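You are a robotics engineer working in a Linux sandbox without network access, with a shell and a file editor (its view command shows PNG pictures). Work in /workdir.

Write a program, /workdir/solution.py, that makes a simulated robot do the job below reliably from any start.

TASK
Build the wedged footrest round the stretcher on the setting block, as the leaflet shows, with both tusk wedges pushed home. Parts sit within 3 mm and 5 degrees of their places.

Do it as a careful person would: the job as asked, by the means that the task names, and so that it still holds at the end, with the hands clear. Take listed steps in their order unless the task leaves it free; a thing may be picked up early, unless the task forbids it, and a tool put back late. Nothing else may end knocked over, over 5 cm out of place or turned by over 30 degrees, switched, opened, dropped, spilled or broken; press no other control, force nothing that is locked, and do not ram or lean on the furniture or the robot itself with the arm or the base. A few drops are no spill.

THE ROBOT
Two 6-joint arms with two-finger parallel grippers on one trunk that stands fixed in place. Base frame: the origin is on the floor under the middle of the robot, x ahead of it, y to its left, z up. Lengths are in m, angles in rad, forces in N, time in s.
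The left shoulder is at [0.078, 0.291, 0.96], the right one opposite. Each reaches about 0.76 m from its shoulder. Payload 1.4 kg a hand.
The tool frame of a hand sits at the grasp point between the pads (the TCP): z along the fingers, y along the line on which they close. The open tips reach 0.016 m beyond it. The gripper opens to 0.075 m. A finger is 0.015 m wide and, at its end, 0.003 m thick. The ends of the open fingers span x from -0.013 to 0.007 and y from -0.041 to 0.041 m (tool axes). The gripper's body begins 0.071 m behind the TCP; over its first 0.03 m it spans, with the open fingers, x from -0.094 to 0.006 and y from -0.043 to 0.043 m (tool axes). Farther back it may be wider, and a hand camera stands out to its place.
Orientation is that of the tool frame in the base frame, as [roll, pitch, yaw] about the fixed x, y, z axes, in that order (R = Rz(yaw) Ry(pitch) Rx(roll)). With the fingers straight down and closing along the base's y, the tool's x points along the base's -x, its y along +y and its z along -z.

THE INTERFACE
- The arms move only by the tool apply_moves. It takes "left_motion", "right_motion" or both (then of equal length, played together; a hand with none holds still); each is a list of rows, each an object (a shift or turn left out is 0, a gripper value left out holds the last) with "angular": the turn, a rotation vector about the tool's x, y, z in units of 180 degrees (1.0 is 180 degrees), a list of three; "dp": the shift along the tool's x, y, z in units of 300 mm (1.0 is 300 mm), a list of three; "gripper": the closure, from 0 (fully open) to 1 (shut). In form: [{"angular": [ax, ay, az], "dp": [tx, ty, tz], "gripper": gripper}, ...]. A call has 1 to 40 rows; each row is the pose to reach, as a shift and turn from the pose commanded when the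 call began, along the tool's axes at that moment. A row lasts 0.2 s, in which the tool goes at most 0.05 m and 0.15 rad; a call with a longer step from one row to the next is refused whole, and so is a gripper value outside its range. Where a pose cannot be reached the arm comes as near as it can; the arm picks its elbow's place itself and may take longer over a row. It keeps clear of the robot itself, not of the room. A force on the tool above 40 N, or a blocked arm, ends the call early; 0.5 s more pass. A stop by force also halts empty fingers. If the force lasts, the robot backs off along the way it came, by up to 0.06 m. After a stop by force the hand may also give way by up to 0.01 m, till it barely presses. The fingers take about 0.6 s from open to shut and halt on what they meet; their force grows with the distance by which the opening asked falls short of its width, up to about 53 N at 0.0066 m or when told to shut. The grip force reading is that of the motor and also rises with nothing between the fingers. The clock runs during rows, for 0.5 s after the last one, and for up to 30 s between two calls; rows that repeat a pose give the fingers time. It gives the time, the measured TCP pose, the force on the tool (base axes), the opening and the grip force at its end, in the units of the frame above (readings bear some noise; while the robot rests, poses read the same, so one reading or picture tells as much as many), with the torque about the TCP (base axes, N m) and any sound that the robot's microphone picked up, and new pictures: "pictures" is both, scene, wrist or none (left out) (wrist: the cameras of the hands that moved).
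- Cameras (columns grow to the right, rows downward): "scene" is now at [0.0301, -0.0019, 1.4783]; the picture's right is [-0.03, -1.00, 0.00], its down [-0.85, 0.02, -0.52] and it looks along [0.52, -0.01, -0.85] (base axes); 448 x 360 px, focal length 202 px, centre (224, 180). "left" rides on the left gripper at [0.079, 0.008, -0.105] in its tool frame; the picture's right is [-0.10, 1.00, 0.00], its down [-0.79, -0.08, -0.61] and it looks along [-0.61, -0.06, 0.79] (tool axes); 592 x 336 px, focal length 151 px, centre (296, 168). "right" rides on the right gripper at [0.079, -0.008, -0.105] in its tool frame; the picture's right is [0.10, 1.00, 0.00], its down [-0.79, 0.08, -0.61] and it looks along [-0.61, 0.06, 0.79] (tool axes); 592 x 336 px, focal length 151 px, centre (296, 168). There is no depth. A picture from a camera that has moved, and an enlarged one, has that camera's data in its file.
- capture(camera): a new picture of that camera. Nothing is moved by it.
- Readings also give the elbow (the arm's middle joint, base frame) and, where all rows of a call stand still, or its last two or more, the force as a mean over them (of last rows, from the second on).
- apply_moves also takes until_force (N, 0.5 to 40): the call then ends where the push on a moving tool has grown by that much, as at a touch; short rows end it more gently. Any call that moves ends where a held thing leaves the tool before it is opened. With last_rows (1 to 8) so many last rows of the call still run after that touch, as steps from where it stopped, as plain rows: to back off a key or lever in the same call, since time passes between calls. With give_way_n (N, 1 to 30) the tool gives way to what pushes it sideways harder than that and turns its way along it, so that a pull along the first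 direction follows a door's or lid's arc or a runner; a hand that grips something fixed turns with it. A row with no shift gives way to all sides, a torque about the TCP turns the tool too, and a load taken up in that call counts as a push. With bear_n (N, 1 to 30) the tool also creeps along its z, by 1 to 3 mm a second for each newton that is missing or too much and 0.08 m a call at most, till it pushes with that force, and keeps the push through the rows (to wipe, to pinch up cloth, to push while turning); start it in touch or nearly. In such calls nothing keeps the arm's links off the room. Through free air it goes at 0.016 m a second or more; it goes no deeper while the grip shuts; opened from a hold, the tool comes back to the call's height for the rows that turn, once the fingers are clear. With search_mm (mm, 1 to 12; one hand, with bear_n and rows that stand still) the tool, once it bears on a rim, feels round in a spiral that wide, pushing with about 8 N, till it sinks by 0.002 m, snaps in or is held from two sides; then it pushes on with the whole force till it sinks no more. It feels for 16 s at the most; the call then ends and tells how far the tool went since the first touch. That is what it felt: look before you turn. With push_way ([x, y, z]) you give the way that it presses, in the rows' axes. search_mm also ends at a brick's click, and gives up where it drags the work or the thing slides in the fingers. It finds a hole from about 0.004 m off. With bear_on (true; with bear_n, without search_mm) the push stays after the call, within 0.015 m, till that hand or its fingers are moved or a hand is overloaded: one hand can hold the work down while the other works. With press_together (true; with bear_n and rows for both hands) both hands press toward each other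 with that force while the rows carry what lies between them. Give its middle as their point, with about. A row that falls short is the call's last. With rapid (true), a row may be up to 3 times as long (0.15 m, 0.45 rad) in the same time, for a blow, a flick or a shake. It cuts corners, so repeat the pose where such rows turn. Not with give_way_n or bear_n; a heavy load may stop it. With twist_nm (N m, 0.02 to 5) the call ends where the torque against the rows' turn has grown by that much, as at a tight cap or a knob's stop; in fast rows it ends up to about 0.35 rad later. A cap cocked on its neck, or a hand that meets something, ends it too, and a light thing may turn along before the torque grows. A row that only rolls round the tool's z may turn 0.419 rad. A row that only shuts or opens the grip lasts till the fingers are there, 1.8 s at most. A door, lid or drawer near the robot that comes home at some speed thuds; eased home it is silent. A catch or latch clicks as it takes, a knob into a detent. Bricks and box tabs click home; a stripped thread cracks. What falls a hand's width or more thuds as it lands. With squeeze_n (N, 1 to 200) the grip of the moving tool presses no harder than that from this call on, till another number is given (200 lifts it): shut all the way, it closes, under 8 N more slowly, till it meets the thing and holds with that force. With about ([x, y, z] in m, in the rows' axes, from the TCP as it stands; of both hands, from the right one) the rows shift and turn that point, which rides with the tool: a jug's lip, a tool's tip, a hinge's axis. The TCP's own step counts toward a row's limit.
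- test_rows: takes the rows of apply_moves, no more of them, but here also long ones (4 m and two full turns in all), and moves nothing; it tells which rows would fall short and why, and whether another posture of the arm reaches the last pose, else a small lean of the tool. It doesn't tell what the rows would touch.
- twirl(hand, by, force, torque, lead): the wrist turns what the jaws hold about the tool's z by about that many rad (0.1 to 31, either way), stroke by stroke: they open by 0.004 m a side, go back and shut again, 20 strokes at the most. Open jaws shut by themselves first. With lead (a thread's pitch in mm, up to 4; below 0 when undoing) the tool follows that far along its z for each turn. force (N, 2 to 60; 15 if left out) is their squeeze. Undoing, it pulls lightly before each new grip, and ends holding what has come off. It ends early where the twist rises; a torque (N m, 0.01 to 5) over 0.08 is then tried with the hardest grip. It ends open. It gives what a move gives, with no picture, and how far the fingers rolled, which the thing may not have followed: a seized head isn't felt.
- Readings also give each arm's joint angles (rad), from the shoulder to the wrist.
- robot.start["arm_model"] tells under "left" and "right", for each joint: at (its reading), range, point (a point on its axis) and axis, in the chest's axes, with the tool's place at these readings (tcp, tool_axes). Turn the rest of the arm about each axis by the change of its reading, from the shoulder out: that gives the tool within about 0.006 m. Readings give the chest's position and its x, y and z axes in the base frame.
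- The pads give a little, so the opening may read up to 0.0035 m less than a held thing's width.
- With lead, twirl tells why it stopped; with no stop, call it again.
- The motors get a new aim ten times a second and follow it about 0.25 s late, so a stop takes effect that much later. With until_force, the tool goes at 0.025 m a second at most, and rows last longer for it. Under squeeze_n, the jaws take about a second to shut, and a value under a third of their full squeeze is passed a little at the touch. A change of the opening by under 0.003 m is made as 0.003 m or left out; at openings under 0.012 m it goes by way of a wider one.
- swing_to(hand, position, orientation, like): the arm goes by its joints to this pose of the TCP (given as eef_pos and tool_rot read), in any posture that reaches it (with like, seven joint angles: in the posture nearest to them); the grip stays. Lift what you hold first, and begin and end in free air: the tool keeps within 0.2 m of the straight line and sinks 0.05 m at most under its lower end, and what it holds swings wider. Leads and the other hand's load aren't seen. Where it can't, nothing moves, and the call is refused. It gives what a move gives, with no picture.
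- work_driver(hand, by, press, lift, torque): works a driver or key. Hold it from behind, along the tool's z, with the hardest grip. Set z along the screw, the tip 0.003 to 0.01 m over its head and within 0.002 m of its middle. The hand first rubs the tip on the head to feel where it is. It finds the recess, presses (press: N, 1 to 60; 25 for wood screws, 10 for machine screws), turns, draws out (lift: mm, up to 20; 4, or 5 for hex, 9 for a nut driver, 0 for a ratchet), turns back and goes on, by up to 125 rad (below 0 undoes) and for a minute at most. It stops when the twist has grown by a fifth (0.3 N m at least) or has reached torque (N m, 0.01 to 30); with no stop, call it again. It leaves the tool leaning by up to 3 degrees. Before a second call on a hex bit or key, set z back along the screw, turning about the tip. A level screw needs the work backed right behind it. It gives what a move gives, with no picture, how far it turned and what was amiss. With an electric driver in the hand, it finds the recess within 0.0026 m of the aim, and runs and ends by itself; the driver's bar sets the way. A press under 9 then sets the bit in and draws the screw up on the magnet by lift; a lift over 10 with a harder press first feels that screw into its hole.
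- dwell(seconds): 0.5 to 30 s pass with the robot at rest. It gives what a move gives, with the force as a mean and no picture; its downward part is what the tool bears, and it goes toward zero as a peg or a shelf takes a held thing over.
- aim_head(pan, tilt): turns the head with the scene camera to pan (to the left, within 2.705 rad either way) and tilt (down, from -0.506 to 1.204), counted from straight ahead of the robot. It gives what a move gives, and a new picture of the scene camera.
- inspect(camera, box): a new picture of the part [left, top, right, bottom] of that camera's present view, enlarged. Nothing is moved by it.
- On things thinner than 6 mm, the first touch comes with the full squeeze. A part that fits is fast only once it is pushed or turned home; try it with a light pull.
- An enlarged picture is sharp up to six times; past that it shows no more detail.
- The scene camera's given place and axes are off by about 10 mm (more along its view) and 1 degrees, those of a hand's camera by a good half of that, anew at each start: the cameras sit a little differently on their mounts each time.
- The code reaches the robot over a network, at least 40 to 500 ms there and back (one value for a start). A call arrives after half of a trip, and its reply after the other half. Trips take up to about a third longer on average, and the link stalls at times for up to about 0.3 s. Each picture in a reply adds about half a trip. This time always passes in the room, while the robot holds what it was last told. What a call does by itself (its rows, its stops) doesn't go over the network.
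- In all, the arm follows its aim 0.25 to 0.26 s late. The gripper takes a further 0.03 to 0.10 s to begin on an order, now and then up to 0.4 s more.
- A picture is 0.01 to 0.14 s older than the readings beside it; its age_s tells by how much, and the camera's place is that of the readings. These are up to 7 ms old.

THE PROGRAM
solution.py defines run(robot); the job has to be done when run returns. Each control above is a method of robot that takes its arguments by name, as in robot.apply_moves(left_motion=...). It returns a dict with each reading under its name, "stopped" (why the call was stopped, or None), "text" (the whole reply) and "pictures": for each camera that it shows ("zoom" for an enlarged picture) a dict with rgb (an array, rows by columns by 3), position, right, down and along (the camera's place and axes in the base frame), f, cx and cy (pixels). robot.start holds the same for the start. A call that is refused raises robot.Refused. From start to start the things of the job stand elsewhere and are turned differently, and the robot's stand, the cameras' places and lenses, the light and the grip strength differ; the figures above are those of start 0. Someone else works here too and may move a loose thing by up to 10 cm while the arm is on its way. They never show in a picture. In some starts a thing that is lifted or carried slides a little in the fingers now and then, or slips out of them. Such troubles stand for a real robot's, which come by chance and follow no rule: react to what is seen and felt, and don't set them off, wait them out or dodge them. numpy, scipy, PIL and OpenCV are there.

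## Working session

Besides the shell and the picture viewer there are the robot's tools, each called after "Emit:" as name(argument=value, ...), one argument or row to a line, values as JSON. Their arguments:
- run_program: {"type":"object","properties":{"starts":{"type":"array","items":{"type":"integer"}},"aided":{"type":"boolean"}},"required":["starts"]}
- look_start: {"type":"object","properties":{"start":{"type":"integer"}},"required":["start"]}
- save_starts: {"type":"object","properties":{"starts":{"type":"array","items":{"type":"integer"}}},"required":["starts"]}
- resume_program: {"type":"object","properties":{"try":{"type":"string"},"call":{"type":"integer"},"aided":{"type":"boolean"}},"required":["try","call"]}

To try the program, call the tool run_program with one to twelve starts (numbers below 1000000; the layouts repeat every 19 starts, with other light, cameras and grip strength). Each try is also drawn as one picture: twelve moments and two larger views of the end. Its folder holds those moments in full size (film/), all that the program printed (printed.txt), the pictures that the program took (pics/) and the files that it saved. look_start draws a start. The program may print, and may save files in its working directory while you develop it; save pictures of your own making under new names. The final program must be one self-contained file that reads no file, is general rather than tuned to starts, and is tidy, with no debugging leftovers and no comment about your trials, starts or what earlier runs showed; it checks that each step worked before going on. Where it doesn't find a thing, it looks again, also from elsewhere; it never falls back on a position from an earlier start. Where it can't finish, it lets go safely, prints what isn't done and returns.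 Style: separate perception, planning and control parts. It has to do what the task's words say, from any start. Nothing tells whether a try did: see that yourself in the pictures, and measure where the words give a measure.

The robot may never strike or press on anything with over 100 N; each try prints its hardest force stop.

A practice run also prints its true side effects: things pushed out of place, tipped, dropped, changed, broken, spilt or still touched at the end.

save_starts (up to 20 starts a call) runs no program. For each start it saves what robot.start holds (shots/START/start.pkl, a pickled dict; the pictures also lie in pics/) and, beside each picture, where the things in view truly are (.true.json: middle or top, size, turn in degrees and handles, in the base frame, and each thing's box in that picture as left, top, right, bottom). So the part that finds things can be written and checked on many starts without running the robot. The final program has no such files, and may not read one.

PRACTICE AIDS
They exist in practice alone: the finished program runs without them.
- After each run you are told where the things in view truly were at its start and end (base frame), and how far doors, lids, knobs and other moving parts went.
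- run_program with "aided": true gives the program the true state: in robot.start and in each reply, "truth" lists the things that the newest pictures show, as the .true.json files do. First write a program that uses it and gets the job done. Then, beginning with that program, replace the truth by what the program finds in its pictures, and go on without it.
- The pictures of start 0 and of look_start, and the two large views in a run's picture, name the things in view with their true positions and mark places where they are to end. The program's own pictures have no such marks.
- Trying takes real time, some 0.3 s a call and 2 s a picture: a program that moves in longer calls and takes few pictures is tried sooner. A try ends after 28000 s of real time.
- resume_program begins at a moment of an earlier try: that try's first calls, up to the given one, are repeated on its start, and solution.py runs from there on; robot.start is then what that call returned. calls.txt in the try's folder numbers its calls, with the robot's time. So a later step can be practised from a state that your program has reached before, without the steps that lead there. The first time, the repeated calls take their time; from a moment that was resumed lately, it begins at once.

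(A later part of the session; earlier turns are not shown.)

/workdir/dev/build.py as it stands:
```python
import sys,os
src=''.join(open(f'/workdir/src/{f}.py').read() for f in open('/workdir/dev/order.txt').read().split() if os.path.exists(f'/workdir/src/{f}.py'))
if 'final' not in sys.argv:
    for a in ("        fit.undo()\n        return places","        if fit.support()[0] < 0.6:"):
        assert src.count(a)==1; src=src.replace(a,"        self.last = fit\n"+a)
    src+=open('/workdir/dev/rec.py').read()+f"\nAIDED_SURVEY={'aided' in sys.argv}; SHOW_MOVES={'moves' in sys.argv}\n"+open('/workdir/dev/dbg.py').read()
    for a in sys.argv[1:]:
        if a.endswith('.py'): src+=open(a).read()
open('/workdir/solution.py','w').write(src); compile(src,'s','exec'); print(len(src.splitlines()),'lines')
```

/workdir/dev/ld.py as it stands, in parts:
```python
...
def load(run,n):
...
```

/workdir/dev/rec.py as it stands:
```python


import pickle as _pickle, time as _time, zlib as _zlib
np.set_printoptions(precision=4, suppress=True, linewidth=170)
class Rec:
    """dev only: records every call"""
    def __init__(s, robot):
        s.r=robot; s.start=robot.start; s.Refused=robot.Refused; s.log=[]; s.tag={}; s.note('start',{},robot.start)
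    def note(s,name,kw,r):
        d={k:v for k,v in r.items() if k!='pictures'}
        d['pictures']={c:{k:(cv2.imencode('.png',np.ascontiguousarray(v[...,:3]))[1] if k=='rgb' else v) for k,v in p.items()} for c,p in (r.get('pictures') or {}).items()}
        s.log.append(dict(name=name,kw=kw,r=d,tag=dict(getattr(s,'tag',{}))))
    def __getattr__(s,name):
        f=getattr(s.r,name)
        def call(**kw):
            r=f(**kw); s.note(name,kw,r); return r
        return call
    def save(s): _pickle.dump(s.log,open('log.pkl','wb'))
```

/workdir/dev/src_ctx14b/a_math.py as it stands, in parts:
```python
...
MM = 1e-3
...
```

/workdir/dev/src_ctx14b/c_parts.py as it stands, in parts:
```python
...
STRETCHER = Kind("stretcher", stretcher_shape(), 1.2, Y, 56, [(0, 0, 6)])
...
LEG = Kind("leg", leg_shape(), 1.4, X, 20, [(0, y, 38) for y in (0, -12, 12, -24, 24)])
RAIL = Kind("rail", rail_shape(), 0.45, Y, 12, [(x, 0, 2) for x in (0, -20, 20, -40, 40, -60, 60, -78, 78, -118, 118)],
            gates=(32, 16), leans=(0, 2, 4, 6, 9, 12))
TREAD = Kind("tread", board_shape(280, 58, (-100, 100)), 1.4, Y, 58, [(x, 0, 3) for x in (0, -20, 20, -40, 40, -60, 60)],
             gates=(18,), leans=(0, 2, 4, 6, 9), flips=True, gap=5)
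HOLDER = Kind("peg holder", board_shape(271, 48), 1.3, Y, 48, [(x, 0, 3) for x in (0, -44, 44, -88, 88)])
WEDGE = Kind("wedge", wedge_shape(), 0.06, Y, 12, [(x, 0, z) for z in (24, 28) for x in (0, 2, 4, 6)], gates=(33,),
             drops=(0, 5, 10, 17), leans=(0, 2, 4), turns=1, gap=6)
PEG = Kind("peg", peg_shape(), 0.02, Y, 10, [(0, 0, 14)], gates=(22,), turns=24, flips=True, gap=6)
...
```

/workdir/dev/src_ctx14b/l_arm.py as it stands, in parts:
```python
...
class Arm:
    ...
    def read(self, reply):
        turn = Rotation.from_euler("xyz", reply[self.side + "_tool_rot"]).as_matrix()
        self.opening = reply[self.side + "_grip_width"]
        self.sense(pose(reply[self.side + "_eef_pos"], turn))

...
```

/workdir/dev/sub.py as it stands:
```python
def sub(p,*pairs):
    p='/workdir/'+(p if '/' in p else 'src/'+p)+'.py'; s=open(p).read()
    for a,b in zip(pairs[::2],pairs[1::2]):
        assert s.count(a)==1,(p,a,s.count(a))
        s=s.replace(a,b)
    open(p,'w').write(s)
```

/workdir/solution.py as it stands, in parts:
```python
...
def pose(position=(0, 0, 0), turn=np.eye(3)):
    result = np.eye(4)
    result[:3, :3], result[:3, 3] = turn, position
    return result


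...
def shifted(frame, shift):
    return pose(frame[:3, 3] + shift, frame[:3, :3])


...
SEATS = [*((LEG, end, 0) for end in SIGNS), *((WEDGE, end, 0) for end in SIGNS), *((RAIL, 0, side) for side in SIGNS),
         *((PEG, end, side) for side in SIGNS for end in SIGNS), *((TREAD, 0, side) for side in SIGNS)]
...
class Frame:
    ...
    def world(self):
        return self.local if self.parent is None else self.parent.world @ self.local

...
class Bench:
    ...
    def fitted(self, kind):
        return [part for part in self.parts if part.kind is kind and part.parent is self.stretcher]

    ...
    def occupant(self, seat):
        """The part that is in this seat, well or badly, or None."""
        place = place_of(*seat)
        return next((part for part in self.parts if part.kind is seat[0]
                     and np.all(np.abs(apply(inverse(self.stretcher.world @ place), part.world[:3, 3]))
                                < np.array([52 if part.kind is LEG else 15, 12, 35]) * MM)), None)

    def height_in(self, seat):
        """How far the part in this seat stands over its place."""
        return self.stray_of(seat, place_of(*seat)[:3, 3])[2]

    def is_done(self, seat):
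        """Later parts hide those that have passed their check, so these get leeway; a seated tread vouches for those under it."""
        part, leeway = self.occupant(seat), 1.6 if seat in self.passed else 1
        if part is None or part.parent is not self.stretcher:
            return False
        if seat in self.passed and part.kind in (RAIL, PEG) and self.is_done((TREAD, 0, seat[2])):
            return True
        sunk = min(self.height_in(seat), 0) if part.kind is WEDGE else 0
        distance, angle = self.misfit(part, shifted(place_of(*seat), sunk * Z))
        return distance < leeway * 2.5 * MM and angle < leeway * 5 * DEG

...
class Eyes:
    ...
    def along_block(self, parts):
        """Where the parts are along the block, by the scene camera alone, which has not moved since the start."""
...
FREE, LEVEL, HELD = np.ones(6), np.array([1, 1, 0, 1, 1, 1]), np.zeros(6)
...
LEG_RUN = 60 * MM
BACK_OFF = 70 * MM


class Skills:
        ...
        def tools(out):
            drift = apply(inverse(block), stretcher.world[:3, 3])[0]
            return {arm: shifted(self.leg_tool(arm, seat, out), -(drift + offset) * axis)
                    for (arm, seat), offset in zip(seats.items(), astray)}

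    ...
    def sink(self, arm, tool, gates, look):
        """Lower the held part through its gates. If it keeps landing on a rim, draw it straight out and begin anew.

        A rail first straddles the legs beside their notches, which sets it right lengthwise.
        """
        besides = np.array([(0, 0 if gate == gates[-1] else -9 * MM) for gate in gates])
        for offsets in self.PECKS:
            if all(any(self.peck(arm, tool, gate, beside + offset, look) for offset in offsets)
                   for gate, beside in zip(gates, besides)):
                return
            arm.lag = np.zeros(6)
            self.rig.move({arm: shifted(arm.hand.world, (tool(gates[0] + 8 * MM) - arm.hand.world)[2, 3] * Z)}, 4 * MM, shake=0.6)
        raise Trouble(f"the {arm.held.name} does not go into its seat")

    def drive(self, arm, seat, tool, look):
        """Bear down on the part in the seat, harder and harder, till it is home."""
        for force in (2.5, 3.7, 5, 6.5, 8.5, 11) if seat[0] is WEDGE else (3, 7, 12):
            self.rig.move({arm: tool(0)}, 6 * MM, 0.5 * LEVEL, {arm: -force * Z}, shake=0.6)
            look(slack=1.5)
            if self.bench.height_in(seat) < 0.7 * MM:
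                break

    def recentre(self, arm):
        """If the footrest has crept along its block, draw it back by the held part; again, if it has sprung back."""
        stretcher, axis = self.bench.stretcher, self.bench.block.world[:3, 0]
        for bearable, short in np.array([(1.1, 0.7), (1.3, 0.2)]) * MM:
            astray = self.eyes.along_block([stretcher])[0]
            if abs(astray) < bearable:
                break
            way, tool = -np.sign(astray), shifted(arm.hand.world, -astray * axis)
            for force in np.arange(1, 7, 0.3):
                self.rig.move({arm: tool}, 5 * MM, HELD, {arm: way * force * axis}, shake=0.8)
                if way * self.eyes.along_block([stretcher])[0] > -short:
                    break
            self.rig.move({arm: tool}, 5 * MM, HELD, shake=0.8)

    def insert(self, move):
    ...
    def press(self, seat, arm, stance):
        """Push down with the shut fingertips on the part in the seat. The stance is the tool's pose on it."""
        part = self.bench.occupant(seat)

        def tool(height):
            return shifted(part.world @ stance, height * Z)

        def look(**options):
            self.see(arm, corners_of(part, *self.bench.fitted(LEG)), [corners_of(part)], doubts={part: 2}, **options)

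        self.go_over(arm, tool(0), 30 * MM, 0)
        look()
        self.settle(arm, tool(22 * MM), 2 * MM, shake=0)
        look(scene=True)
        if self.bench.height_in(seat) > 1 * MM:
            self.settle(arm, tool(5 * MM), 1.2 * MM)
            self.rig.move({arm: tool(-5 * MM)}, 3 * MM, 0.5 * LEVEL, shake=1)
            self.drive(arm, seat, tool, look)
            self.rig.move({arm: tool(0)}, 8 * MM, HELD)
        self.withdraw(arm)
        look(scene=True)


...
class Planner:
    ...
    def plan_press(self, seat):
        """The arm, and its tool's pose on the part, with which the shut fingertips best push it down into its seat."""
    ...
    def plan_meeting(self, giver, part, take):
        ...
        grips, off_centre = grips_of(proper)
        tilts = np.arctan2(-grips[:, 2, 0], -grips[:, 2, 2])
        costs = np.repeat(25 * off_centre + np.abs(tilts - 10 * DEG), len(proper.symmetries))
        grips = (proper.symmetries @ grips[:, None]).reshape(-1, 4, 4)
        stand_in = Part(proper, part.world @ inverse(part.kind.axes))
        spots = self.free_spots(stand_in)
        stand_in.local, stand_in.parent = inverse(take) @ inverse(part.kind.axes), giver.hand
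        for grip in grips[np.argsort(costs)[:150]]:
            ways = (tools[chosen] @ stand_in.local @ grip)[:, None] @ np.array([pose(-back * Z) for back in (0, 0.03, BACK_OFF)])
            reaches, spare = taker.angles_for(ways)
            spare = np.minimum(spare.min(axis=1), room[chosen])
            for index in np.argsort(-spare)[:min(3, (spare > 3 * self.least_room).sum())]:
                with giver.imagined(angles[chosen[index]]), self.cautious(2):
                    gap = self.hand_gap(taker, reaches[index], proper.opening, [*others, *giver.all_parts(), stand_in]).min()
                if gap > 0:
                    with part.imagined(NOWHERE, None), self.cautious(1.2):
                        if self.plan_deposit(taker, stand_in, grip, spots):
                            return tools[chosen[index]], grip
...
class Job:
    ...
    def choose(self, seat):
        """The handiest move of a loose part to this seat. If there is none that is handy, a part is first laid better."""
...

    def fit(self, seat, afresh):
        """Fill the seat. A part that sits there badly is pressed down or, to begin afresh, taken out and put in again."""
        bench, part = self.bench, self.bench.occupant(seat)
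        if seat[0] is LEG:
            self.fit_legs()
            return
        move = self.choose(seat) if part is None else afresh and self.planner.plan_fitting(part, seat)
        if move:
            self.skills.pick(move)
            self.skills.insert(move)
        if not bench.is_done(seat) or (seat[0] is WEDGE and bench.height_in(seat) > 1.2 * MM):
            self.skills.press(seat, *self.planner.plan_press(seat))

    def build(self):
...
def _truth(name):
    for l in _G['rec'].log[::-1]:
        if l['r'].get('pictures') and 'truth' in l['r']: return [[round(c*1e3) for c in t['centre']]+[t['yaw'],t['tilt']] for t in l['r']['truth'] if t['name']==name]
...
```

```bash
cd /workdir && for s in 220 224 227 223; do echo == $s; awk '/recentre/{f=1;print "--"} f&&/along/{print} /opening/{f=0}' runs/047_start$s/dbg.txt | sed -E 's/est .*\]\] W/W/; s/est .* W/W/; s/\[[0-9]+\] along //' | tr -d '[],' | sed -E 's/ T .*//' | paste -sd';' | fold -w 220; done
```

```text
== 220
--;-1.9 W 805 805 S 52;-1.6 W 805 805 S 52;-1.4 W 805 805 S 52;-0.9 W 805 805 S 51;-0.7 W 805 805 S 51;-1. W 805 805 S 51;--;4.2 W 805 805 S 51;3.8 W 805 805 S 51;3.7 W 805 805 S 51;3.5 W 805 805 S 52;3.2 W 805 805 S 52;
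3.1 W 805 805 S 52;2.8 W 805 806 S 52;2.2 W 805 806 S 53;2. W 805 806 S 53;1.9 W 806 806 S 53;1.7 W 806 806 S 53;0.9 W 806 807 S 54;0.4 W 806 807 S 55;1.7 W 805 807 S 53;1.7 W 805 807 S 53;1.3 W 805 807 S 54;1.2 W 805 80
7 S 54;1. W 805 807 S 54;0.8 W 805 807 S 54;0.6 W 805 807 S 54;0.3 W 805 807 S 55;0. W 805 807 S 55
== 224
--;-1. W 805 805 S -49;--;3.9 W 805 805 S -49;3.7 W 805 805 S -49;3.3 W 805 805 S -48;3.1 W 805 805 S -48;2.8 W 805 805 S -48;2.6 W 805 806 S -48;2.1 W 805 806 S -47;1.8 W 805 806 S -47;1.6 W 806 806 S -47;1.2 W 806 806 
S -46;1. W 806 807 S -46;0.6 W 806 807 S -46;1.8 W 805 807 S -47;1.4 W 806 807 S -47;1.1 W 806 807 S -46;1. W 806 807 S -46;0.8 W 806 807 S -46;0.6 W 806 807 S -46;0.4 W 806 807 S -46;0.1 W 806 807 S -45
== 227
--;0.7 W 805 805 S -1;--;5.8 W 805 805 S -1;5.2 W 805 805 S 0;5.1 W 805 805 S 0;5. W 805 805 S 0;4.8 W 805 805 S 0;4.5 W 805 806 S 0;4.3 W 805 806 S 1;4. W 805 806 S 1;3.5 W 805 806 S 1;3.2 W 805 806 S 2;2.8 W 806 806 S 
2;2.7 W 806 806 S 2;2.5 W 806 807 S 2;2.4 W 806 807 S 2;2.2 W 806 807 S 3;2.1 W 806 807 S 3;1.8 W 806 807 S 3;0.2 W 806 807 S 5;1.9 W 805 807 S 3;1.4 W 805 807 S 4;1.2 W 805 807 S 4;1.1 W 805 807 S 4;1. W 805 807 S 4;0.9
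 W 805 808 S 4;0.8 W 805 808 S 4;0.7 W 805 808 S 4;0.5 W 805 808 S 4;0.4 W 806 808 S 5;0.2 W 806 808 S 5
== 223
--;-2.5 W 805 805 S -47;-1.9 W 805 805 S -48;-1.6 W 805 805 S -48;-1.5 W 805 805 S -48;-0.6 W 805 805 S -49;-0.9 W 805 805 S -49;--;-1.2 W 805 805 S -49;-0.9 W 805 805 S -49;-0.5 W 805 805 S -50;-1. W 805 805 S -49
```

```bash
cd /workdir && python3 dev/build.py && cat > dev/t63.py <<'EOF'
"""estimated wedge heights over the later part of runs"""
exec(open('/workdir/dev/t17.py').read().split("if __name__")[0])
import glob
for run in sorted(glob.glob('/workdir/runs/04[237]_*')):
    try: S=pickle.load(open(run+'/snaps.pkl','rb'))
    except Exception as e: continue
    kinds=[STRETCHER,HOLDER,*(LEG,RAIL,TREAD)*2,*[PEG]*4,WEDGE,WEDGE]; out={}
    for s in S:
        P=s['parts']; stage=sum(i==0 for l,i in P)
        if P[12][1]==0 and P[13][1]==0: out[stage]=[round((P[k][0][2,3]-6.5*MM)*1e3,1) for k in (12,13)]
    print(run[-12:],' '.join(f'{k}:{v[0]},{v[1]}' for k,v in out.items() if k in (4,6,10,11,12)))
EOF
python3 dev/t63.py; sed -n '/def spread_of/,/def review/p' src/m_eyes.py | head -90
```

```text
2776 lines
042_start186 4:-0.4,-0.6 6:-0.2,-0.7 10:-0.7,-1.4 11:-0.7,-1.4 12:-0.7,-1.4
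042_start190 4:-0.7,-0.7 6:-0.8,-0.6 10:-0.8,-1.5 11:-0.6,-1.5 12:-0.6,-1.5
042_start191 4:-0.3,-0.8 6:-0.3,-0.8 10:-0.6,-0.7 11:-0.5,-0.7 12:-0.5,-0.7
042_start193 4:0.3,-0.2 6:0.0,-0.4 10:-0.1,-0.8 11:-0.2,-0.7 12:-0.5,-0.7
042_start197 
042_start202 4:-0.3,-1.2 6:0.2,-0.8 10:-0.9,-1.0 11:-0.6,-1.0 12:-0.6,-1.0
042_start204 4:-0.5,-0.5 6:-0.7,-0.5 10:-0.5,-0.9 11:-0.5,-0.6 12:-0.5,-0.6
042_start207 4:-1.0,-0.5 6:-0.6,-0.6 10:-0.9,-0.9 11:-0.8,-0.9 12:-0.8,-0.9
043_start193 4:-2.1,-0.2 6:-1.6,-0.6 10:-0.9,-0.9 11:-1.1,-0.8 12:-1.1,-0.8
043_start197 4:-0.3,-0.7 6:-0.3,-0.5 10:-0.5,-0.9 11:-0.5,-0.9 12:-0.5,-0.9
043_start212 4:-0.4,-0.0 6:-0.5,-0.7 10:-0.3,-0.9 11:-0.6,-0.8 12:-0.7,-0.8
043_start216 4:-0.1,0.5 6:-0.1,-0.5 10:-0.3,-0.9 11:-0.5,-0.9 12:-0.5,-0.9
047_start220 4:-0.5,-0.4 6:-0.5,-0.4 10:-0.7,-0.6 11:-0.7,-0.6 12:-0.7,-0.6
047_start223 4:-0.7,-0.5 6:-0.6,-0.6 10:-0.4,-0.9 11:-0.4,-0.6 12:-0.6,-0.6
047_start224 4:-0.6,-0.3 6:-0.6,-0.3 10:-0.9,-0.7 11:-0.8,-0.7 12:-0.8,-0.7
047_start227 4:-0.1,-0.9 6:-0.1,-0.8 10:-0.5,-1.5 11:-0.6,-1.5 12:-0.6,-1.5
    def spread_of(self, part, loose=1.0):
        """How far the part may be from where it is thought to be."""
        if part.tumbled:
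            return any_way(part, 1.5 * loose)
        if part.kind is STRETCHER:
            return spread((1.5 * loose, loose ** 0.5, 0), (0, 0, 0.5 * loose ** 0.5), part.world[:3, :3])
        if part.parent is None:
            return loose * spread((1.5, 1.5, 0), (0, 0, 0.7 * (part.kind is not PEG)))
        if isinstance(part.parent, Part):
            turns = (1.5, 1.5, 0) if part.kind is PEG else 1.5 if part.kind is WEDGE else 0.4
            return np.hstack([spread(0.6 * np.array([loose ** 0.5, loose ** 0.5, loose]), 0), spread(0, turns) * loose ** 0.7])
        shifts, turns = (0.8 * loose, 0.3, 0.8 * loose), (0.6, 1.0 * loose, 0.4 * (part.kind is not PEG))
        return spread(shifts, turns, about=-part.local[:3, 3])

    def look(self, arm, focus, close=(), doubts=None, slack=1.0, scene=False):
        """Look through the arm's camera at the focus points, and closer at each set of close points.

        doubts tells for some parts how many times looser than usual their places are. If they don't show
        there, they are sought farther off. Returns those of them that are not found, and other parts on the
        table that are plainly gone; None if the views don't match and no part is to blame.
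        """
        doubts = {**({arm.held: 1} if arm.held else {}), **(doubts or {})}
        columns, ties = arm.expect(slack)
        unsure = np.linalg.norm(columns[:3]) > 4 * MM
        views = [self.view_of(arm, focus, 300 if unsure else 25)] + [self.view_of(None, focus, 6) for _ in range(scene)]
        parts = [part for part in self.bench.parts
                 if part in doubts or any(len(view.edges_of(part, [], 20)) > 2 for view in views)]
        fixed = {arm.hand: columns, **({self.head: spread(2, 0.1)} if scene else {})}
        fit = self.match(views, fixed, parts, doubts)
        if close:
            views += [self.view_of(arm, points) for points in close]
            fit.refine()

        def weak(least):
            return [part for part in doubts if fit.support(part)[0] < least and fit.support(part)[1] >= self.FEW]

        def better(cameras, doubts, judged):
            state = fit.state
            fit.undo()
            other = self.match(views, cameras, parts, doubts)
            if sum(other.merit(part) - fit.merit(part) - 0.08 * fit.support(part)[1] / len(judged) for part in judged) > 3:
                return other
            fit.set(state)
            return fit

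        if fit.support()[0] < self.SURE:
            fit = better({**fixed, arm.hand: 2.5 * columns}, doubts, [None])
            fixed = {frame: fit.unknowns[frame] for frame in fixed}
        if not scene and arm.held in weak(0.9):
            fit.undo()
            return self.look(arm, focus, close, doubts, slack=slack, scene=True)
        if fit.support()[0] < 0.94:
            fit.hop(arm.hand)
        for widening, enough in ((1.6, 0.95), (3, 0.92), (8, 0.87), (20, self.SURE)):
            if weak(enough):
                fit = better(fixed, {**doubts, **{part: widening * doubts[part] for part in weak(enough)}}, doubts)
        lost = weak(self.SURE - 0.1) + [part for part in parts if part.parent is None and part not in doubts
                                        and fit.support(part)[0] < 0.45 and fit.support(part)[1] > 40]
        if fit.support()[0] < 0.6:
            fit.undo()
            return lost or None
        if scene:
            self.head.local = fit.starts[self.head]
        arm.learn(fit, ties if slack <= 1 and fit.unknowns[arm.hand] is columns and not lost else None)
        return lost

    def match(self, views, cameras, parts, doubts):
        """Fit the cameras' carriers and the parts to the views."""
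        unknowns = {**cameras, **{part: self.spread_of(part, doubts.get(part, 1)) for part in parts}}
        fit = Fit(views, parts, unknowns, self.bench.things())
        fit.explore(list(cameras)[:1] + [part for part in doubts if part.parent is None and doubts[part] < 5])
        for part in doubts:
            if doubts[part] > 1 and (part.parent is not None or doubts[part] >= 5):
                fit.explore([part])
        return fit.refine()
```

```bash
cd /workdir && cat > /tmp/e5.py <<'EOF'
exec(open('dev/sub.py').read())
sub('r_skill','''        """If the footrest has crept along its block, draw it back by the held part; again, if it has sprung back."""
        stretcher, axis = self.bench.stretcher, self.bench.block.world[:3, 0]
        for bearable, short in np.array([(1.1, 0.7), (1.3, 0.2)]) * MM:
            astray = self.eyes.along_block([stretcher])[0]
            if abs(astray) < bearable:
                break
            way, tool = -np.sign(astray), shifted(arm.hand.world, -astray * axis)
            for force in np.arange(1, 7, 0.3):
                self.rig.move({arm: tool}, 5 * MM, HELD, {arm: way * force * axis}, shake=0.8)
                if way * self.eyes.along_block([stretcher])[0] > -short:
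                    break
            self.rig.move({arm: tool}, 5 * MM, HELD, shake=0.8)
''','''        """If the footrest has crept along its block, draw it back by the held part; gently, for racking loosens the wedges."""
        stretcher, axis = self.bench.stretcher, self.bench.block.world[:3, 0]
        astray = self.eyes.along_block([stretcher])[0]
        if abs(astray) < 1.1 * MM:
            return
        way = -np.sign(astray)
        tool = shifted(arm.hand.world, way * min(abs(astray), 2 * MM) * axis)
        for force in np.linspace(1, 2.5, 6):
            self.rig.move({arm: tool}, 5 * MM, HELD, {arm: way * force * axis}, shake=0.8)
            if way * self.eyes.along_block([stretcher])[0] > -0.7 * MM:
                break
        self.rig.move({arm: tool}, 5 * MM, HELD, shake=0.8)
''','''        if self.bench.height_in(seat) > 1 * MM:
''','''        if self.bench.height_in(seat) > HOME:
''','''            if self.bench.height_in(seat) < 0.7 * MM:
''','''            if self.bench.height_in(seat) < HOME:
''','''BACK_OFF = 70 * MM
''','''BACK_OFF = 70 * MM
HOME = 0.7 * MM
''','''            self.rig.move({arm: shifted(arm.hand.world, (tool(gates[0] + 8 * MM) - arm.hand.world)[2, 3] * Z)}, 4 * MM, shake=0.6)
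''','''            rise = (tool(gates[0] + 8 * MM) - arm.hand.world)[2, 3]
            self.rig.move({arm: shifted(arm.hand.world, rise * Z)}, 4 * MM, shake=0.6)
''')
sub('s_job','''    def fit(self, seat, afresh):
''','''    def tighten(self):
        """Press down the wedges that are not quite home, where the fingertips get at them."""
        for seat in SEATS:
            if seat[0] is WEDGE and self.bench.occupant(seat) and self.bench.height_in(seat) > 1.4 * HOME:
                with contextlib.suppress(NoWay):
                    self.skills.press(seat, *self.planner.plan_press(seat))

    def fit(self, seat, afresh):
''','''            return
        move = self.choose(seat) if part is None''','''            return
        if seat[0] is TREAD and not (afresh or bench.fitted(TREAD)):
            self.tighten()
        move = self.choose(seat) if part is None''',
'''        if not bench.is_done(seat) or (seat[0] is WEDGE and bench.height_in(seat) > 1.2 * MM):
            self.skills.press(seat, *self.planner.plan_press(seat))
''','''        if not bench.is_done(seat):
            self.skills.press(seat, *self.planner.plan_press(seat))
        elif seat[0] is WEDGE:
            self.tighten()
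''')
sub('m_eyes','''        """Later parts hide those that have passed their check, so these get leeway; a seated tread vouches for those under it."""
''','''        """Whether a part sits well in the seat.

        Later parts hide those that have passed their check, so these get leeway; a seated tread vouches for those under it.
        """
''')
sub('p_plan','''            ways = (tools[chosen] @ stand_in.local @ grip)[:, None] @ np.array([pose(-back * Z) for back in (0, 0.03, BACK_OFF)])
''','''            ways = (tools[chosen] @ stand_in.local @ grip)[:, None] @ [pose(-back * Z) for back in (0, 0.03, BACK_OFF)]
''')
EOF
python3 /tmp/e5.py && grep -n "HOME" src/*.py | head -20 && python3 dev/build.py && cat >> solution.py <<'EOF'

_rc=Skills.recentre
def _forced(self,arm):
    if arm.held.kind is RAIL:
        b=self.bench.block; keep=b.local; b.local=shifted(b.local,5*MM*Y); ax=keep[:3,0]
        tool=shifted(arm.hand.world,3*MM*Y)
        for f in np.arange(1,5.6,0.3): self.rig.move({arm:tool},5*MM,HELD,{arm:f*Y},shake=0.8)
        self.rig.move({arm:tool},5*MM,HELD,shake=0.8); b.local=keep; self.eyes.along_block([self.bench.stretcher])
        return
    return _rc(self,arm)
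Skills.recentre=_forced
_tg=Job.tighten
def _t(self):
    print('tighten',[round(self.bench.height_in(s)*1e3,1) for s in SEATS[2:4] if self.bench.occupant(s)],[w[2] for w in _truth('tusk wedge')]); _tg(self)
    print('  after',[round(self.bench.height_in(s)*1e3,1) for s in SEATS[2:4] if self.bench.occupant(s)],[w[2] for w in _truth('tusk wedge')])
Job.tighten=_t
EOF
```

```text
src/r_skill.py:10:HOME = 0.7 * MM
src/r_skill.py:398:            if self.bench.height_in(seat) < HOME:
src/r_skill.py:460:        if self.bench.height_in(seat) > HOME:
src/s_job.py:161:            if seat[0] is WEDGE and self.bench.occupant(seat) and self.bench.height_in(seat) > 1.4 * HOME:
2792 lines
```

Emit:
run_program(
  starts=[220,224,227,212],
  aided=true,
)

```text
start 220: the program ran to its end; ended at 1290 s after 789 calls; force stops 0; side effects: none; picture: runs/048_start220/film.png
truly, at the start (base frame, m): leg board middle [0.371, 0.199, 0.8], turned -88.0 degrees; tusk wedge middle [0.384, 0.146, 0.777], turned -91.0 degrees; notched rail middle [0.514, -0.402, 0.756], turned 20.0 degrees; tread board middle [0.467, 0.332, 0.749], turned -10.0 degrees; leg board middle [0.41, -0.174, 0.8], turned -62.0 degrees; tusk wedge middle [0.381, -0.078, 0.777], turned -91.0 degrees; notched rail middle [0.409, -0.276, 0.756], turned 175.0 degrees; tread board middle [0.515, 0.433, 0.749], turned 179.0 degrees; walnut peg middle [0.384, 0.103, 0.766], turned -91.0 degrees; walnut peg middle [0.383, 0.059, 0.766], turned -91.0 degrees; walnut peg middle [0.383, 0.015, 0.766], turned -91.0 degrees; walnut peg middle [0.382, -0.029, 0.766], turned -91.0 degrees; peg holder middle [0.383, 0.037, 0.749], turned -91.0 degrees; tenoned stretcher middle [0.501, 0.05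, 0.799], turned -90.0 degrees
truly, at the end (base frame, m): leg board middle [0.5, 0.17, 0.8], turned -89.0 degrees; tusk wedge middle [0.5, 0.188, 0.806], turned 91.0 degrees; notched rail middle [0.553, 0.07, 0.844], turned 91.0 degrees; tread board middle [0.466, 0.068, 0.869], turned -89.0 degrees; leg board middle [0.502, -0.03, 0.8], turned -89.0 degrees; tusk wedge middle [0.502, -0.048, 0.805], turned -89.0 degrees; notched rail middle [0.449, 0.069, 0.844], turned -89.0 degrees; tread board middle [0.536, 0.07, 0.869], turned 91.0 degrees; walnut peg middle [0.467, -0.031, 0.858], turned -100.0 degrees; walnut peg middle [0.537, -0.03, 0.858], turned -33.0 degrees; walnut peg middle [0.535, 0.17, 0.858], turned -87.0 degrees; walnut peg middle [0.465, 0.169, 0.858], turned 35.0 degrees; star knob middle [0.396, -0.51, 0.752], turned 90.0 degrees; seat slat middle [0.449, -0.583, 0.75], turned 1.0 degrees; seat slat middle [0.446, -0.654, 0.75], turned 0.0 degrees; star knob middle [0.476, -0.51, 0.752], turned 90.0 degrees

start 224: the program ran to its end; ended at 984 s after 606 calls; force stops 0; side effects: none; picture: runs/048_start224/film.png
truly, at the start (base frame, m): leg board middle [0.519, 0.177, 0.8], turned -89.0 degrees; tusk wedge middle [0.332, 0.007, 0.777], turned -91.0 degrees; notched rail middle [0.35, -0.447, 0.756], turned -18.0 degrees; tread board middle [0.381, 0.265, 0.749], turned -175.0 degrees; leg board middle [0.464, -0.257, 0.8], turned -84.0 degrees; tusk wedge middle [0.328, -0.217, 0.777], turned -91.0 degrees; notched rail middle [0.431, -0.331, 0.756], turned -12.0 degrees; tread board middle [0.436, 0.366, 0.749], turned -5.0 degrees; walnut peg middle [0.331, -0.036, 0.766], turned -91.0 degrees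; walnut peg middle [0.331, -0.08, 0.766], turned -91.0 degrees; walnut peg middle [0.33, -0.124, 0.766], turned -91.0 degrees; walnut peg middle [0.329, -0.168, 0.766], turned -91.0 degrees; peg holder middle [0.33, -0.102, 0.749], turned -91.0 degrees; tenoned stretcher middle [0.451, -0.05, 0.799], turned -90.0 degrees
truly, at the end (base frame, m): leg board middle [0.45, 0.064, 0.8], turned -90.0 degrees; tusk wedge middle [0.45, 0.082, 0.806], turned 90.0 degrees; notched rail middle [0.503, -0.035, 0.844], turned 90.0 degrees; tread board middle [0.416, -0.037, 0.869], turned 91.0 degrees; leg board middle [0.452, -0.136, 0.8], turned -90.0 degrees; tusk wedge middle [0.452, -0.154, 0.805], turned -90.0 degrees; notched rail middle [0.399, -0.036, 0.844], turned 90.0 degrees; tread board middle [0.486, -0.036, 0.869], turned -89.0 degrees; walnut peg middle [0.487, -0.136, 0.858], turned -56.0 degrees; walnut peg middle [0.415, 0.064, 0.858], turned -78.0 degrees; walnut peg middle [0.485, 0.064, 0.858], turned -44.0 degrees; walnut peg middle [0.417, -0.136, 0.858], turned -55.0 degrees; star knob middle [0.346, -0.61, 0.752], turned 90.0 degrees; star knob middle [0.426, -0.61, 0.752], turned 90.0 degrees; seat slat middle [0.399, -0.683, 0.75], turned 1.0 degrees; seat slat middle [0.396, -0.754, 0.75], turned 0.0 degrees

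start 227: the program ran to its end; ended at 844 s after 571 calls; force stops 0; side effects: none; picture: runs/048_start227/film.png
truly, at the start (base frame, m): leg board middle [0.513, 0.176, 0.8], turned -95.0 degrees; tusk wedge middle [0.216, -0.008, 0.777], turned -87.0 degrees; notched rail middle [0.381, -0.307, 0.756], turned 6.0 degrees; tread board middle [0.398, 0.266, 0.749], turned 3.0 degrees; leg board middle [0.466, -0.206, 0.8], turned -54.0 degrees; tusk wedge middle [0.227, -0.232, 0.777], turned -87.0 degrees; notched rail middle [0.329, -0.365, 0.756], turned 176.0 degrees; tread board middle [0.322, 0.363, 0.749], turned 175.0 degrees; walnut peg middle [0.218, -0.051, 0.766], turned -87.0 degrees; walnut peg middle [0.22, -0.095, 0.766], turned -87.0 degrees; walnut peg middle [0.222, -0.139, 0.766], turned -87.0 degrees; walnut peg middle [0.225, -0.183, 0.766], turned -87.0 degrees; peg holder middle [0.221, -0.117, 0.749], turned -87.0 degrees; tenoned stretcher middle [0.401, 0.0, 0.799], turned -90.0 degrees; leaflet middle [0.646, -0.217, 0.873], turned -89.0 degrees
truly, at the end (base frame, m): leg board middle [0.4, 0.115, 0.8], turned -90.0 degrees; tusk wedge middle [0.4, 0.133, 0.806], turned 90.0 degrees; notched rail middle [0.349, 0.015, 0.844], turned 90.0 degrees; tread board middle [0.435, 0.015, 0.869], turned -90.0 degrees; leg board middle [0.401, -0.085, 0.8], turned -90.0 degrees; tusk wedge middle [0.401, -0.103, 0.805], turned -90.0 degrees; notched rail middle [0.452, 0.015, 0.844], turned -90.0 degrees; tread board middle [0.366, 0.014, 0.869], turned 90.0 degrees; walnut peg middle [0.365, 0.115, 0.858], turned -101.0 degrees; walnut peg middle [0.435, 0.115, 0.858], turned -44.0 degrees; walnut peg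 middle [0.366, -0.085, 0.858], turned 166.0 degrees; walnut peg middle [0.436, -0.085, 0.858], turned -146.0 degrees; star knob middle [0.296, -0.56, 0.752], turned 90.0 degrees; seat slat middle [0.349, -0.633, 0.75], turned 1.0 degrees; star knob middle [0.376, -0.56, 0.752], turned 90.0 degrees; seat slat middle [0.346, -0.704, 0.75], turned 0.0 degrees

start 212: the program ran to its end; ended at 1413 s after 821 calls; force stops 0; side effects: none; picture: runs/048_start212/film.png
truly, at the start (base frame, m): leg board middle [0.567, 0.029, 0.8], turned -94.0 degrees; tusk wedge middle [0.391, 0.024, 0.777], turned -82.0 degrees; notched rail middle [0.389, -0.435, 0.756], turned 59.0 degrees; tread board middle [0.481, 0.113, 0.749], turned -5.0 degrees; leg board middle [0.563, -0.381, 0.8], turned -80.0 degrees; tusk wedge middle [0.424, -0.198, 0.777], turned -82.0 degrees; notched rail middle [0.609, -0.158, 0.756], turned 101.0 degrees; tread board middle [0.5, 0.25, 0.749], turned 6.0 degrees; walnut peg middle [0.397, -0.019, 0.766], turned -82.0 degrees; walnut peg middle [0.404, -0.062, 0.766], turned -82.0 degrees; walnut peg middle [0.41, -0.106, 0.766], turned -82.0 degrees; walnut peg middle [0.416, -0.149, 0.766], turned -82.0 degrees; peg holder middle [0.407, -0.084, 0.749], turned -82.0 degrees; tenoned stretcher middle [0.551, -0.15, 0.799], turned -90.0 degrees
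truly, at the end (base frame, m): leg board middle [0.55, -0.04, 0.8], turned -90.0 degrees; tusk wedge middle [0.55, -0.022, 0.805], turned 90.0 degrees; notched rail middle [0.602, -0.14, 0.844], turned -90.0 degrees; tread board middle [0.585, -0.139, 0.869], turned 90.0 degrees; leg board middle [0.551, -0.24, 0.8], turned -90.0 degrees; tusk wedge middle [0.551, -0.258, 0.805], turned -90.0 degrees; notched rail middle [0.498, -0.14, 0.844], turned 90.0 degrees; tread board middle [0.515, -0.141, 0.869], turned -90.0 degrees; walnut peg middle [0.516, -0.24, 0.858], turned -146.0 degrees; walnut peg middle [0.515, -0.04, 0.858], turned -55.0 degrees; walnut peg middle [0.586, -0.24, 0.858], turned -11.0 degrees; star knob middle [0.446, -0.71, 0.752], turned 90.0 degrees
```

```bash
cd /workdir && for s in 220 224 227 212; do echo == $s; grep -E "tighten|  after|press|Trouble|along" runs/048_start$s/dbg.txt | sed -E 's/est .* W/W/' | tail -n +6 | paste -sd';' | fold -w 220; done
```

```text
== 220
  after [np.float64(-0.7)] [777, 804];tighten [np.float64(-0.7), np.float64(-0.5)] [805, 805];  after [np.float64(-0.7), np.float64(-0.5)] [805, 805];[435] along [1.6] W [806, 806] S [69] T [332, 433];Trouble: the finger
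s do not get down to the peg;tighten [np.float64(-0.7), np.float64(-0.7)] [805, 805];  after [np.float64(-0.7), np.float64(-0.7)] [805, 805];[755] along [-20.] W [805, 805] S [70] T [69, 70];[758] along [-19.7] W [805, 8
05] S [70] T [68, 70];[761] along [-19.4] W [805, 805] S [70] T [68, 69];[764] along [-19.3] W [805, 805] S [70] T [67, 69];[767] along [-19.1] W [805, 805] S [69] T [67, 68];[770] along [-18.9] W [806, 805] S [69] T [67
, 68];[773] along [-18.7] W [806, 805] S [69] T [66, 68]
== 224
  after [np.float64(-0.2), np.float64(-0.2)] [805, 805];[324] along [-14.2] W [806, 806] S [-36] T [265, 366];tighten [np.float64(-0.7), np.float64(-0.7)] [805, 805];  after [np.float64(-0.7), np.float64(-0.7)] [805, 805
];[573] along [-15.] W [805, 805] S [-35] T [-36, -36];[576] along [-14.7] W [805, 805] S [-35] T [-37, -36];[579] along [-14.5] W [805, 805] S [-35] T [-37, -37];[582] along [-14.1] W [805, 805] S [-36] T [-38, -37];[58
5] along [-14.1] W [805, 805] S [-36] T [-38, -37];[588] along [-13.6] W [806, 805] S [-36] T [-39, -38];[591] along [-13.3] W [806, 805] S [-36] T [-39, -38]
== 227
  after [np.float64(-0.9), np.float64(-0.1)] [805, 805];[331] along [-14.8] W [806, 806] S [15] T [266, 363];tighten [np.float64(-1.0), np.float64(-0.7)] [805, 805];  after [np.float64(-1.0), np.float64(-0.7)] [805, 805]
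;[548] along [-15.6] W [805, 805] S [16] T [15, 14];[550] along [-15.3] W [805, 805] S [15] T [15, 14];[552] along [-15.2] W [805, 805] S [15] T [15, 14];[554] along [-15.1] W [805, 805] S [15] T [14, 13];[556] along [-1
4.8] W [805, 805] S [15] T [14, 13];[558] along [-14.7] W [805, 805] S [15] T [14, 13];[560] along [-14.1] W [806, 805] S [14] T [13, 11]
== 212
tighten [np.float64(0.0)] [777, 805];  after [np.float64(0.0)] [777, 805];   press with left tilt 41;[380] >> press  left ;[529] along [-9.7] W [806, 806] S [-140] T [113, 250];tighten [np.float64(-1.2), np.float64(-1.1)
] [805, 805];  after [np.float64(-1.2), np.float64(-1.1)] [805, 805];[788] along [-11.1] W [805, 805] S [-139] T [-138, -140];[791] along [-10.5] W [805, 805] S [-139] T [-139, -141];[794] along [-10.4] W [805, 805] S [-
139] T [-139, -142];[797] along [-9.9] W [805, 805] S [-140] T [-140, -142];[800] along [-9.6] W [806, 805] S [-140] T [-141, -143];[803] along [-9.4] W [806, 805] S [-140] T [-141, -143];[806] along [-9.2] W [806, 805] 
S [-141] T [-141, -144]
```

```bash
cd /workdir && cat > /tmp/e6.py <<'EOF'
exec(open('dev/sub.py').read())
sub('r_skill','''        """If the footrest has crept along its block, draw it back by the held part; gently, for racking loosens the wedges."""
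        stretcher, axis = self.bench.stretcher, self.bench.block.world[:3, 0]
        astray = self.eyes.along_block([stretcher])[0]
        if abs(astray) < 1.1 * MM:
''','''        """If the footrest has crept along its block, draw it back by the held part.

        Under its treads it racks before it slides, and that loosens the wedges; so a tread is only drawn gently.
        """
        stretcher, axis = self.bench.stretcher, self.bench.block.world[:3, 0]
        bearable, hardest = (1.6 * MM, 2.6) if arm.held.kind is TREAD else (1.1 * MM, 5.6)
        astray = self.eyes.along_block([stretcher])[0]
        if abs(astray) < bearable:
''','np.linspace(1, 2.5, 6)','np.arange(1, hardest, 0.3)')
EOF
python3 /tmp/e6.py && python3 dev/build.py && cat >> solution.py <<'EOF'

_tg=Job.tighten
def _t(self):
    global HOME
    if len(self.bench.fitted(PEG))==4:
        print('tighten',[round(self.bench.height_in(s)*1e3,1) for s in SEATS[2:4]])
        HOME=-5*MM
        try: _tg(self)
        finally: HOME=0.7*MM
        print('  after',[round(self.bench.height_in(s)*1e3,1) for s in SEATS[2:4]],_truth('tusk wedge'),_truth('tenoned stretcher'))
    else: _tg(self)
Job.tighten=_t
EOF
```

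```text
2796 lines
```

Emit:
run_program(
  starts=[224,227,212],
  aided=true,
)

```text
start 224: the program ran to its end; ended at 1088 s after 679 calls; force stops 0; side effects: none; picture: runs/049_start224/film.png
truly, at the start (base frame, m): leg board middle [0.519, 0.177, 0.8], turned -89.0 degrees; tusk wedge middle [0.332, 0.007, 0.777], turned -91.0 degrees; notched rail middle [0.35, -0.447, 0.756], turned -18.0 degrees; tread board middle [0.381, 0.265, 0.749], turned -175.0 degrees; leg board middle [0.464, -0.257, 0.8], turned -84.0 degrees; tusk wedge middle [0.328, -0.217, 0.777], turned -91.0 degrees; notched rail middle [0.431, -0.331, 0.756], turned -12.0 degrees; tread board middle [0.436, 0.366, 0.749], turned -5.0 degrees; walnut peg middle [0.331, -0.036, 0.766], turned -91.0 degrees; walnut peg middle [0.331, -0.08, 0.766], turned -91.0 degrees; walnut peg middle [0.33, -0.124, 0.766], turned -91.0 degrees; walnut peg middle [0.329, -0.168, 0.766], turned -91.0 degrees; peg holder middle [0.33, -0.102, 0.749], turned -91.0 degrees; tenoned stretcher middle [0.451, -0.05, 0.799], turned -90.0 degrees
truly, at the end (base frame, m): leg board middle [0.45, 0.051, 0.8], turned -90.0 degrees; tusk wedge middle [0.451, 0.069, 0.803], turned 90.0 degrees; notched rail middle [0.502, -0.049, 0.844], turned 90.0 degrees; tread board middle [0.415, -0.05, 0.869], turned 90.0 degrees; leg board middle [0.451, -0.149, 0.8], turned -90.0 degrees; tusk wedge middle [0.451, -0.167, 0.804], turned -90.0 degrees; notched rail middle [0.399, -0.049, 0.844], turned 90.0 degrees; tread board middle [0.485, -0.05, 0.869], turned -90.0 degrees; walnut peg middle [0.415, -0.149, 0.858], turned 169.0 degrees; walnut peg middle [0.415, 0.051, 0.858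], turned -93.0 degrees; walnut peg middle [0.485, 0.051, 0.858], turned -124.0 degrees; walnut peg middle [0.486, -0.149, 0.858], turned -34.0 degrees; star knob middle [0.346, -0.61, 0.752], turned 90.0 degrees; star knob middle [0.426, -0.61, 0.752], turned 90.0 degrees; seat slat middle [0.399, -0.683, 0.75], turned 1.0 degrees; seat slat middle [0.396, -0.754, 0.75], turned 0.0 degrees

start 227: the program ran to its end; ended at 908 s after 636 calls; force stops 0; side effects: none; picture: runs/049_start227/film.png
truly, at the start (base frame, m): leg board middle [0.513, 0.176, 0.8], turned -95.0 degrees; tusk wedge middle [0.216, -0.008, 0.777], turned -87.0 degrees; notched rail middle [0.381, -0.307, 0.756], turned 6.0 degrees; tread board middle [0.398, 0.266, 0.749], turned 3.0 degrees; leg board middle [0.466, -0.206, 0.8], turned -54.0 degrees; tusk wedge middle [0.227, -0.232, 0.777], turned -87.0 degrees; notched rail middle [0.329, -0.365, 0.756], turned 176.0 degrees; tread board middle [0.322, 0.363, 0.749], turned 175.0 degrees; walnut peg middle [0.218, -0.051, 0.766], turned -87.0 degrees; walnut peg middle [0.22, -0.095, 0.766], turned -87.0 degrees; walnut peg middle [0.222, -0.139, 0.766], turned -87.0 degrees; walnut peg middle [0.225, -0.183, 0.766], turned -87.0 degrees; peg holder middle [0.221, -0.117, 0.749], turned -87.0 degrees; tenoned stretcher middle [0.401, 0.0, 0.799], turned -90.0 degrees; leaflet middle [0.646, -0.217, 0.873], turned -89.0 degrees
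truly, at the end (base frame, m): leg board middle [0.402, 0.1, 0.8], turned -90.0 degrees; tusk wedge middle [0.402, 0.118, 0.804], turned 90.0 degrees; notched rail middle [0.349, 0.001, 0.844], turned 90.0 degrees; tread board middle [0.436, 0.001, 0.869], turned -90.0 degrees; leg board middle [0.401, -0.1, 0.8], turned -90.0 degrees; tusk wedge middle [0.402, -0.118, 0.804], turned -90.0 degrees; notched rail middle [0.453, 0.0, 0.844], turned -90.0 degrees; tread board middle [0.366, 0.0, 0.869], turned 90.0 degrees; walnut peg middle [0.436, -0.099, 0.858], turned -146.0 degrees; walnut peg middle [0.367, 0.1, 0.858], turned -86.0 degrees; walnut peg middle [0.436, 0.1, 0.858], turned -41.0 degrees; walnut peg middle [0.366, -0.1, 0.858], turned -147.0 degrees; star knob middle [0.296, -0.56, 0.752], turned 90.0 degrees; seat slat middle [0.349, -0.633, 0.75], turned 1.0 degrees; star knob middle [0.376, -0.56, 0.752], turned 90.0 degrees; seat slat middle [0.346, -0.704, 0.75], turned 0.0 degrees

start 212: the program ran to its end; ended at 1693 s after 980 calls; force stops 0; side effects: none; picture: runs/049_start212/film.png
truly, at the start (base frame, m): leg board middle [0.567, 0.029, 0.8], turned -94.0 degrees; tusk wedge middle [0.391, 0.024, 0.777], turned -82.0 degrees; notched rail middle [0.389, -0.435, 0.756], turned 59.0 degrees; tread board middle [0.481, 0.113, 0.749], turned -5.0 degrees; leg board middle [0.563, -0.381, 0.8], turned -80.0 degrees; tusk wedge middle [0.424, -0.198, 0.777], turned -82.0 degrees; notched rail middle [0.609, -0.158, 0.756], turned 101.0 degrees; tread board middle [0.5, 0.25, 0.749], turned 6.0 degrees; walnut peg middle [0.397, -0.019, 0.766], turned -82.0 degrees; walnut peg middle [0.404, -0.062,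 0.766], turned -82.0 degrees; walnut peg middle [0.41, -0.106, 0.766], turned -82.0 degrees; walnut peg middle [0.416, -0.149, 0.766], turned -82.0 degrees; peg holder middle [0.407, -0.084, 0.749], turned -82.0 degrees; tenoned stretcher middle [0.551, -0.15, 0.799], turned -90.0 degrees
truly, at the end (base frame, m): leg board middle [0.551, -0.049, 0.8], turned -90.0 degrees; tusk wedge middle [0.551, -0.031, 0.804], turned 90.0 degrees; notched rail middle [0.603, -0.149, 0.844], turned 90.0 degrees; tread board middle [0.587, -0.148, 0.869], turned 90.0 degrees; leg board middle [0.552, -0.249, 0.8], turned -90.0 degrees; tusk wedge middle [0.552, -0.267, 0.805], turned -90.0 degrees; notched rail middle [0.5, -0.149, 0.844], turned 90.0 degrees; tread board middle [0.516, -0.15, 0.869], turned -90.0 degrees; walnut peg middle [0.517, -0.249, 0.858], turned -101.0 degrees; walnut peg middle [0.516, -0.049, 0.858], turned -55.0 degrees; walnut peg middle [0.586, -0.049, 0.858], turned -11.0 degrees; walnut peg middle [0.587, -0.249, 0.858], turned -11.0 degrees; star knob middle [0.446, -0.71, 0.752], turned 90.0 degrees
```

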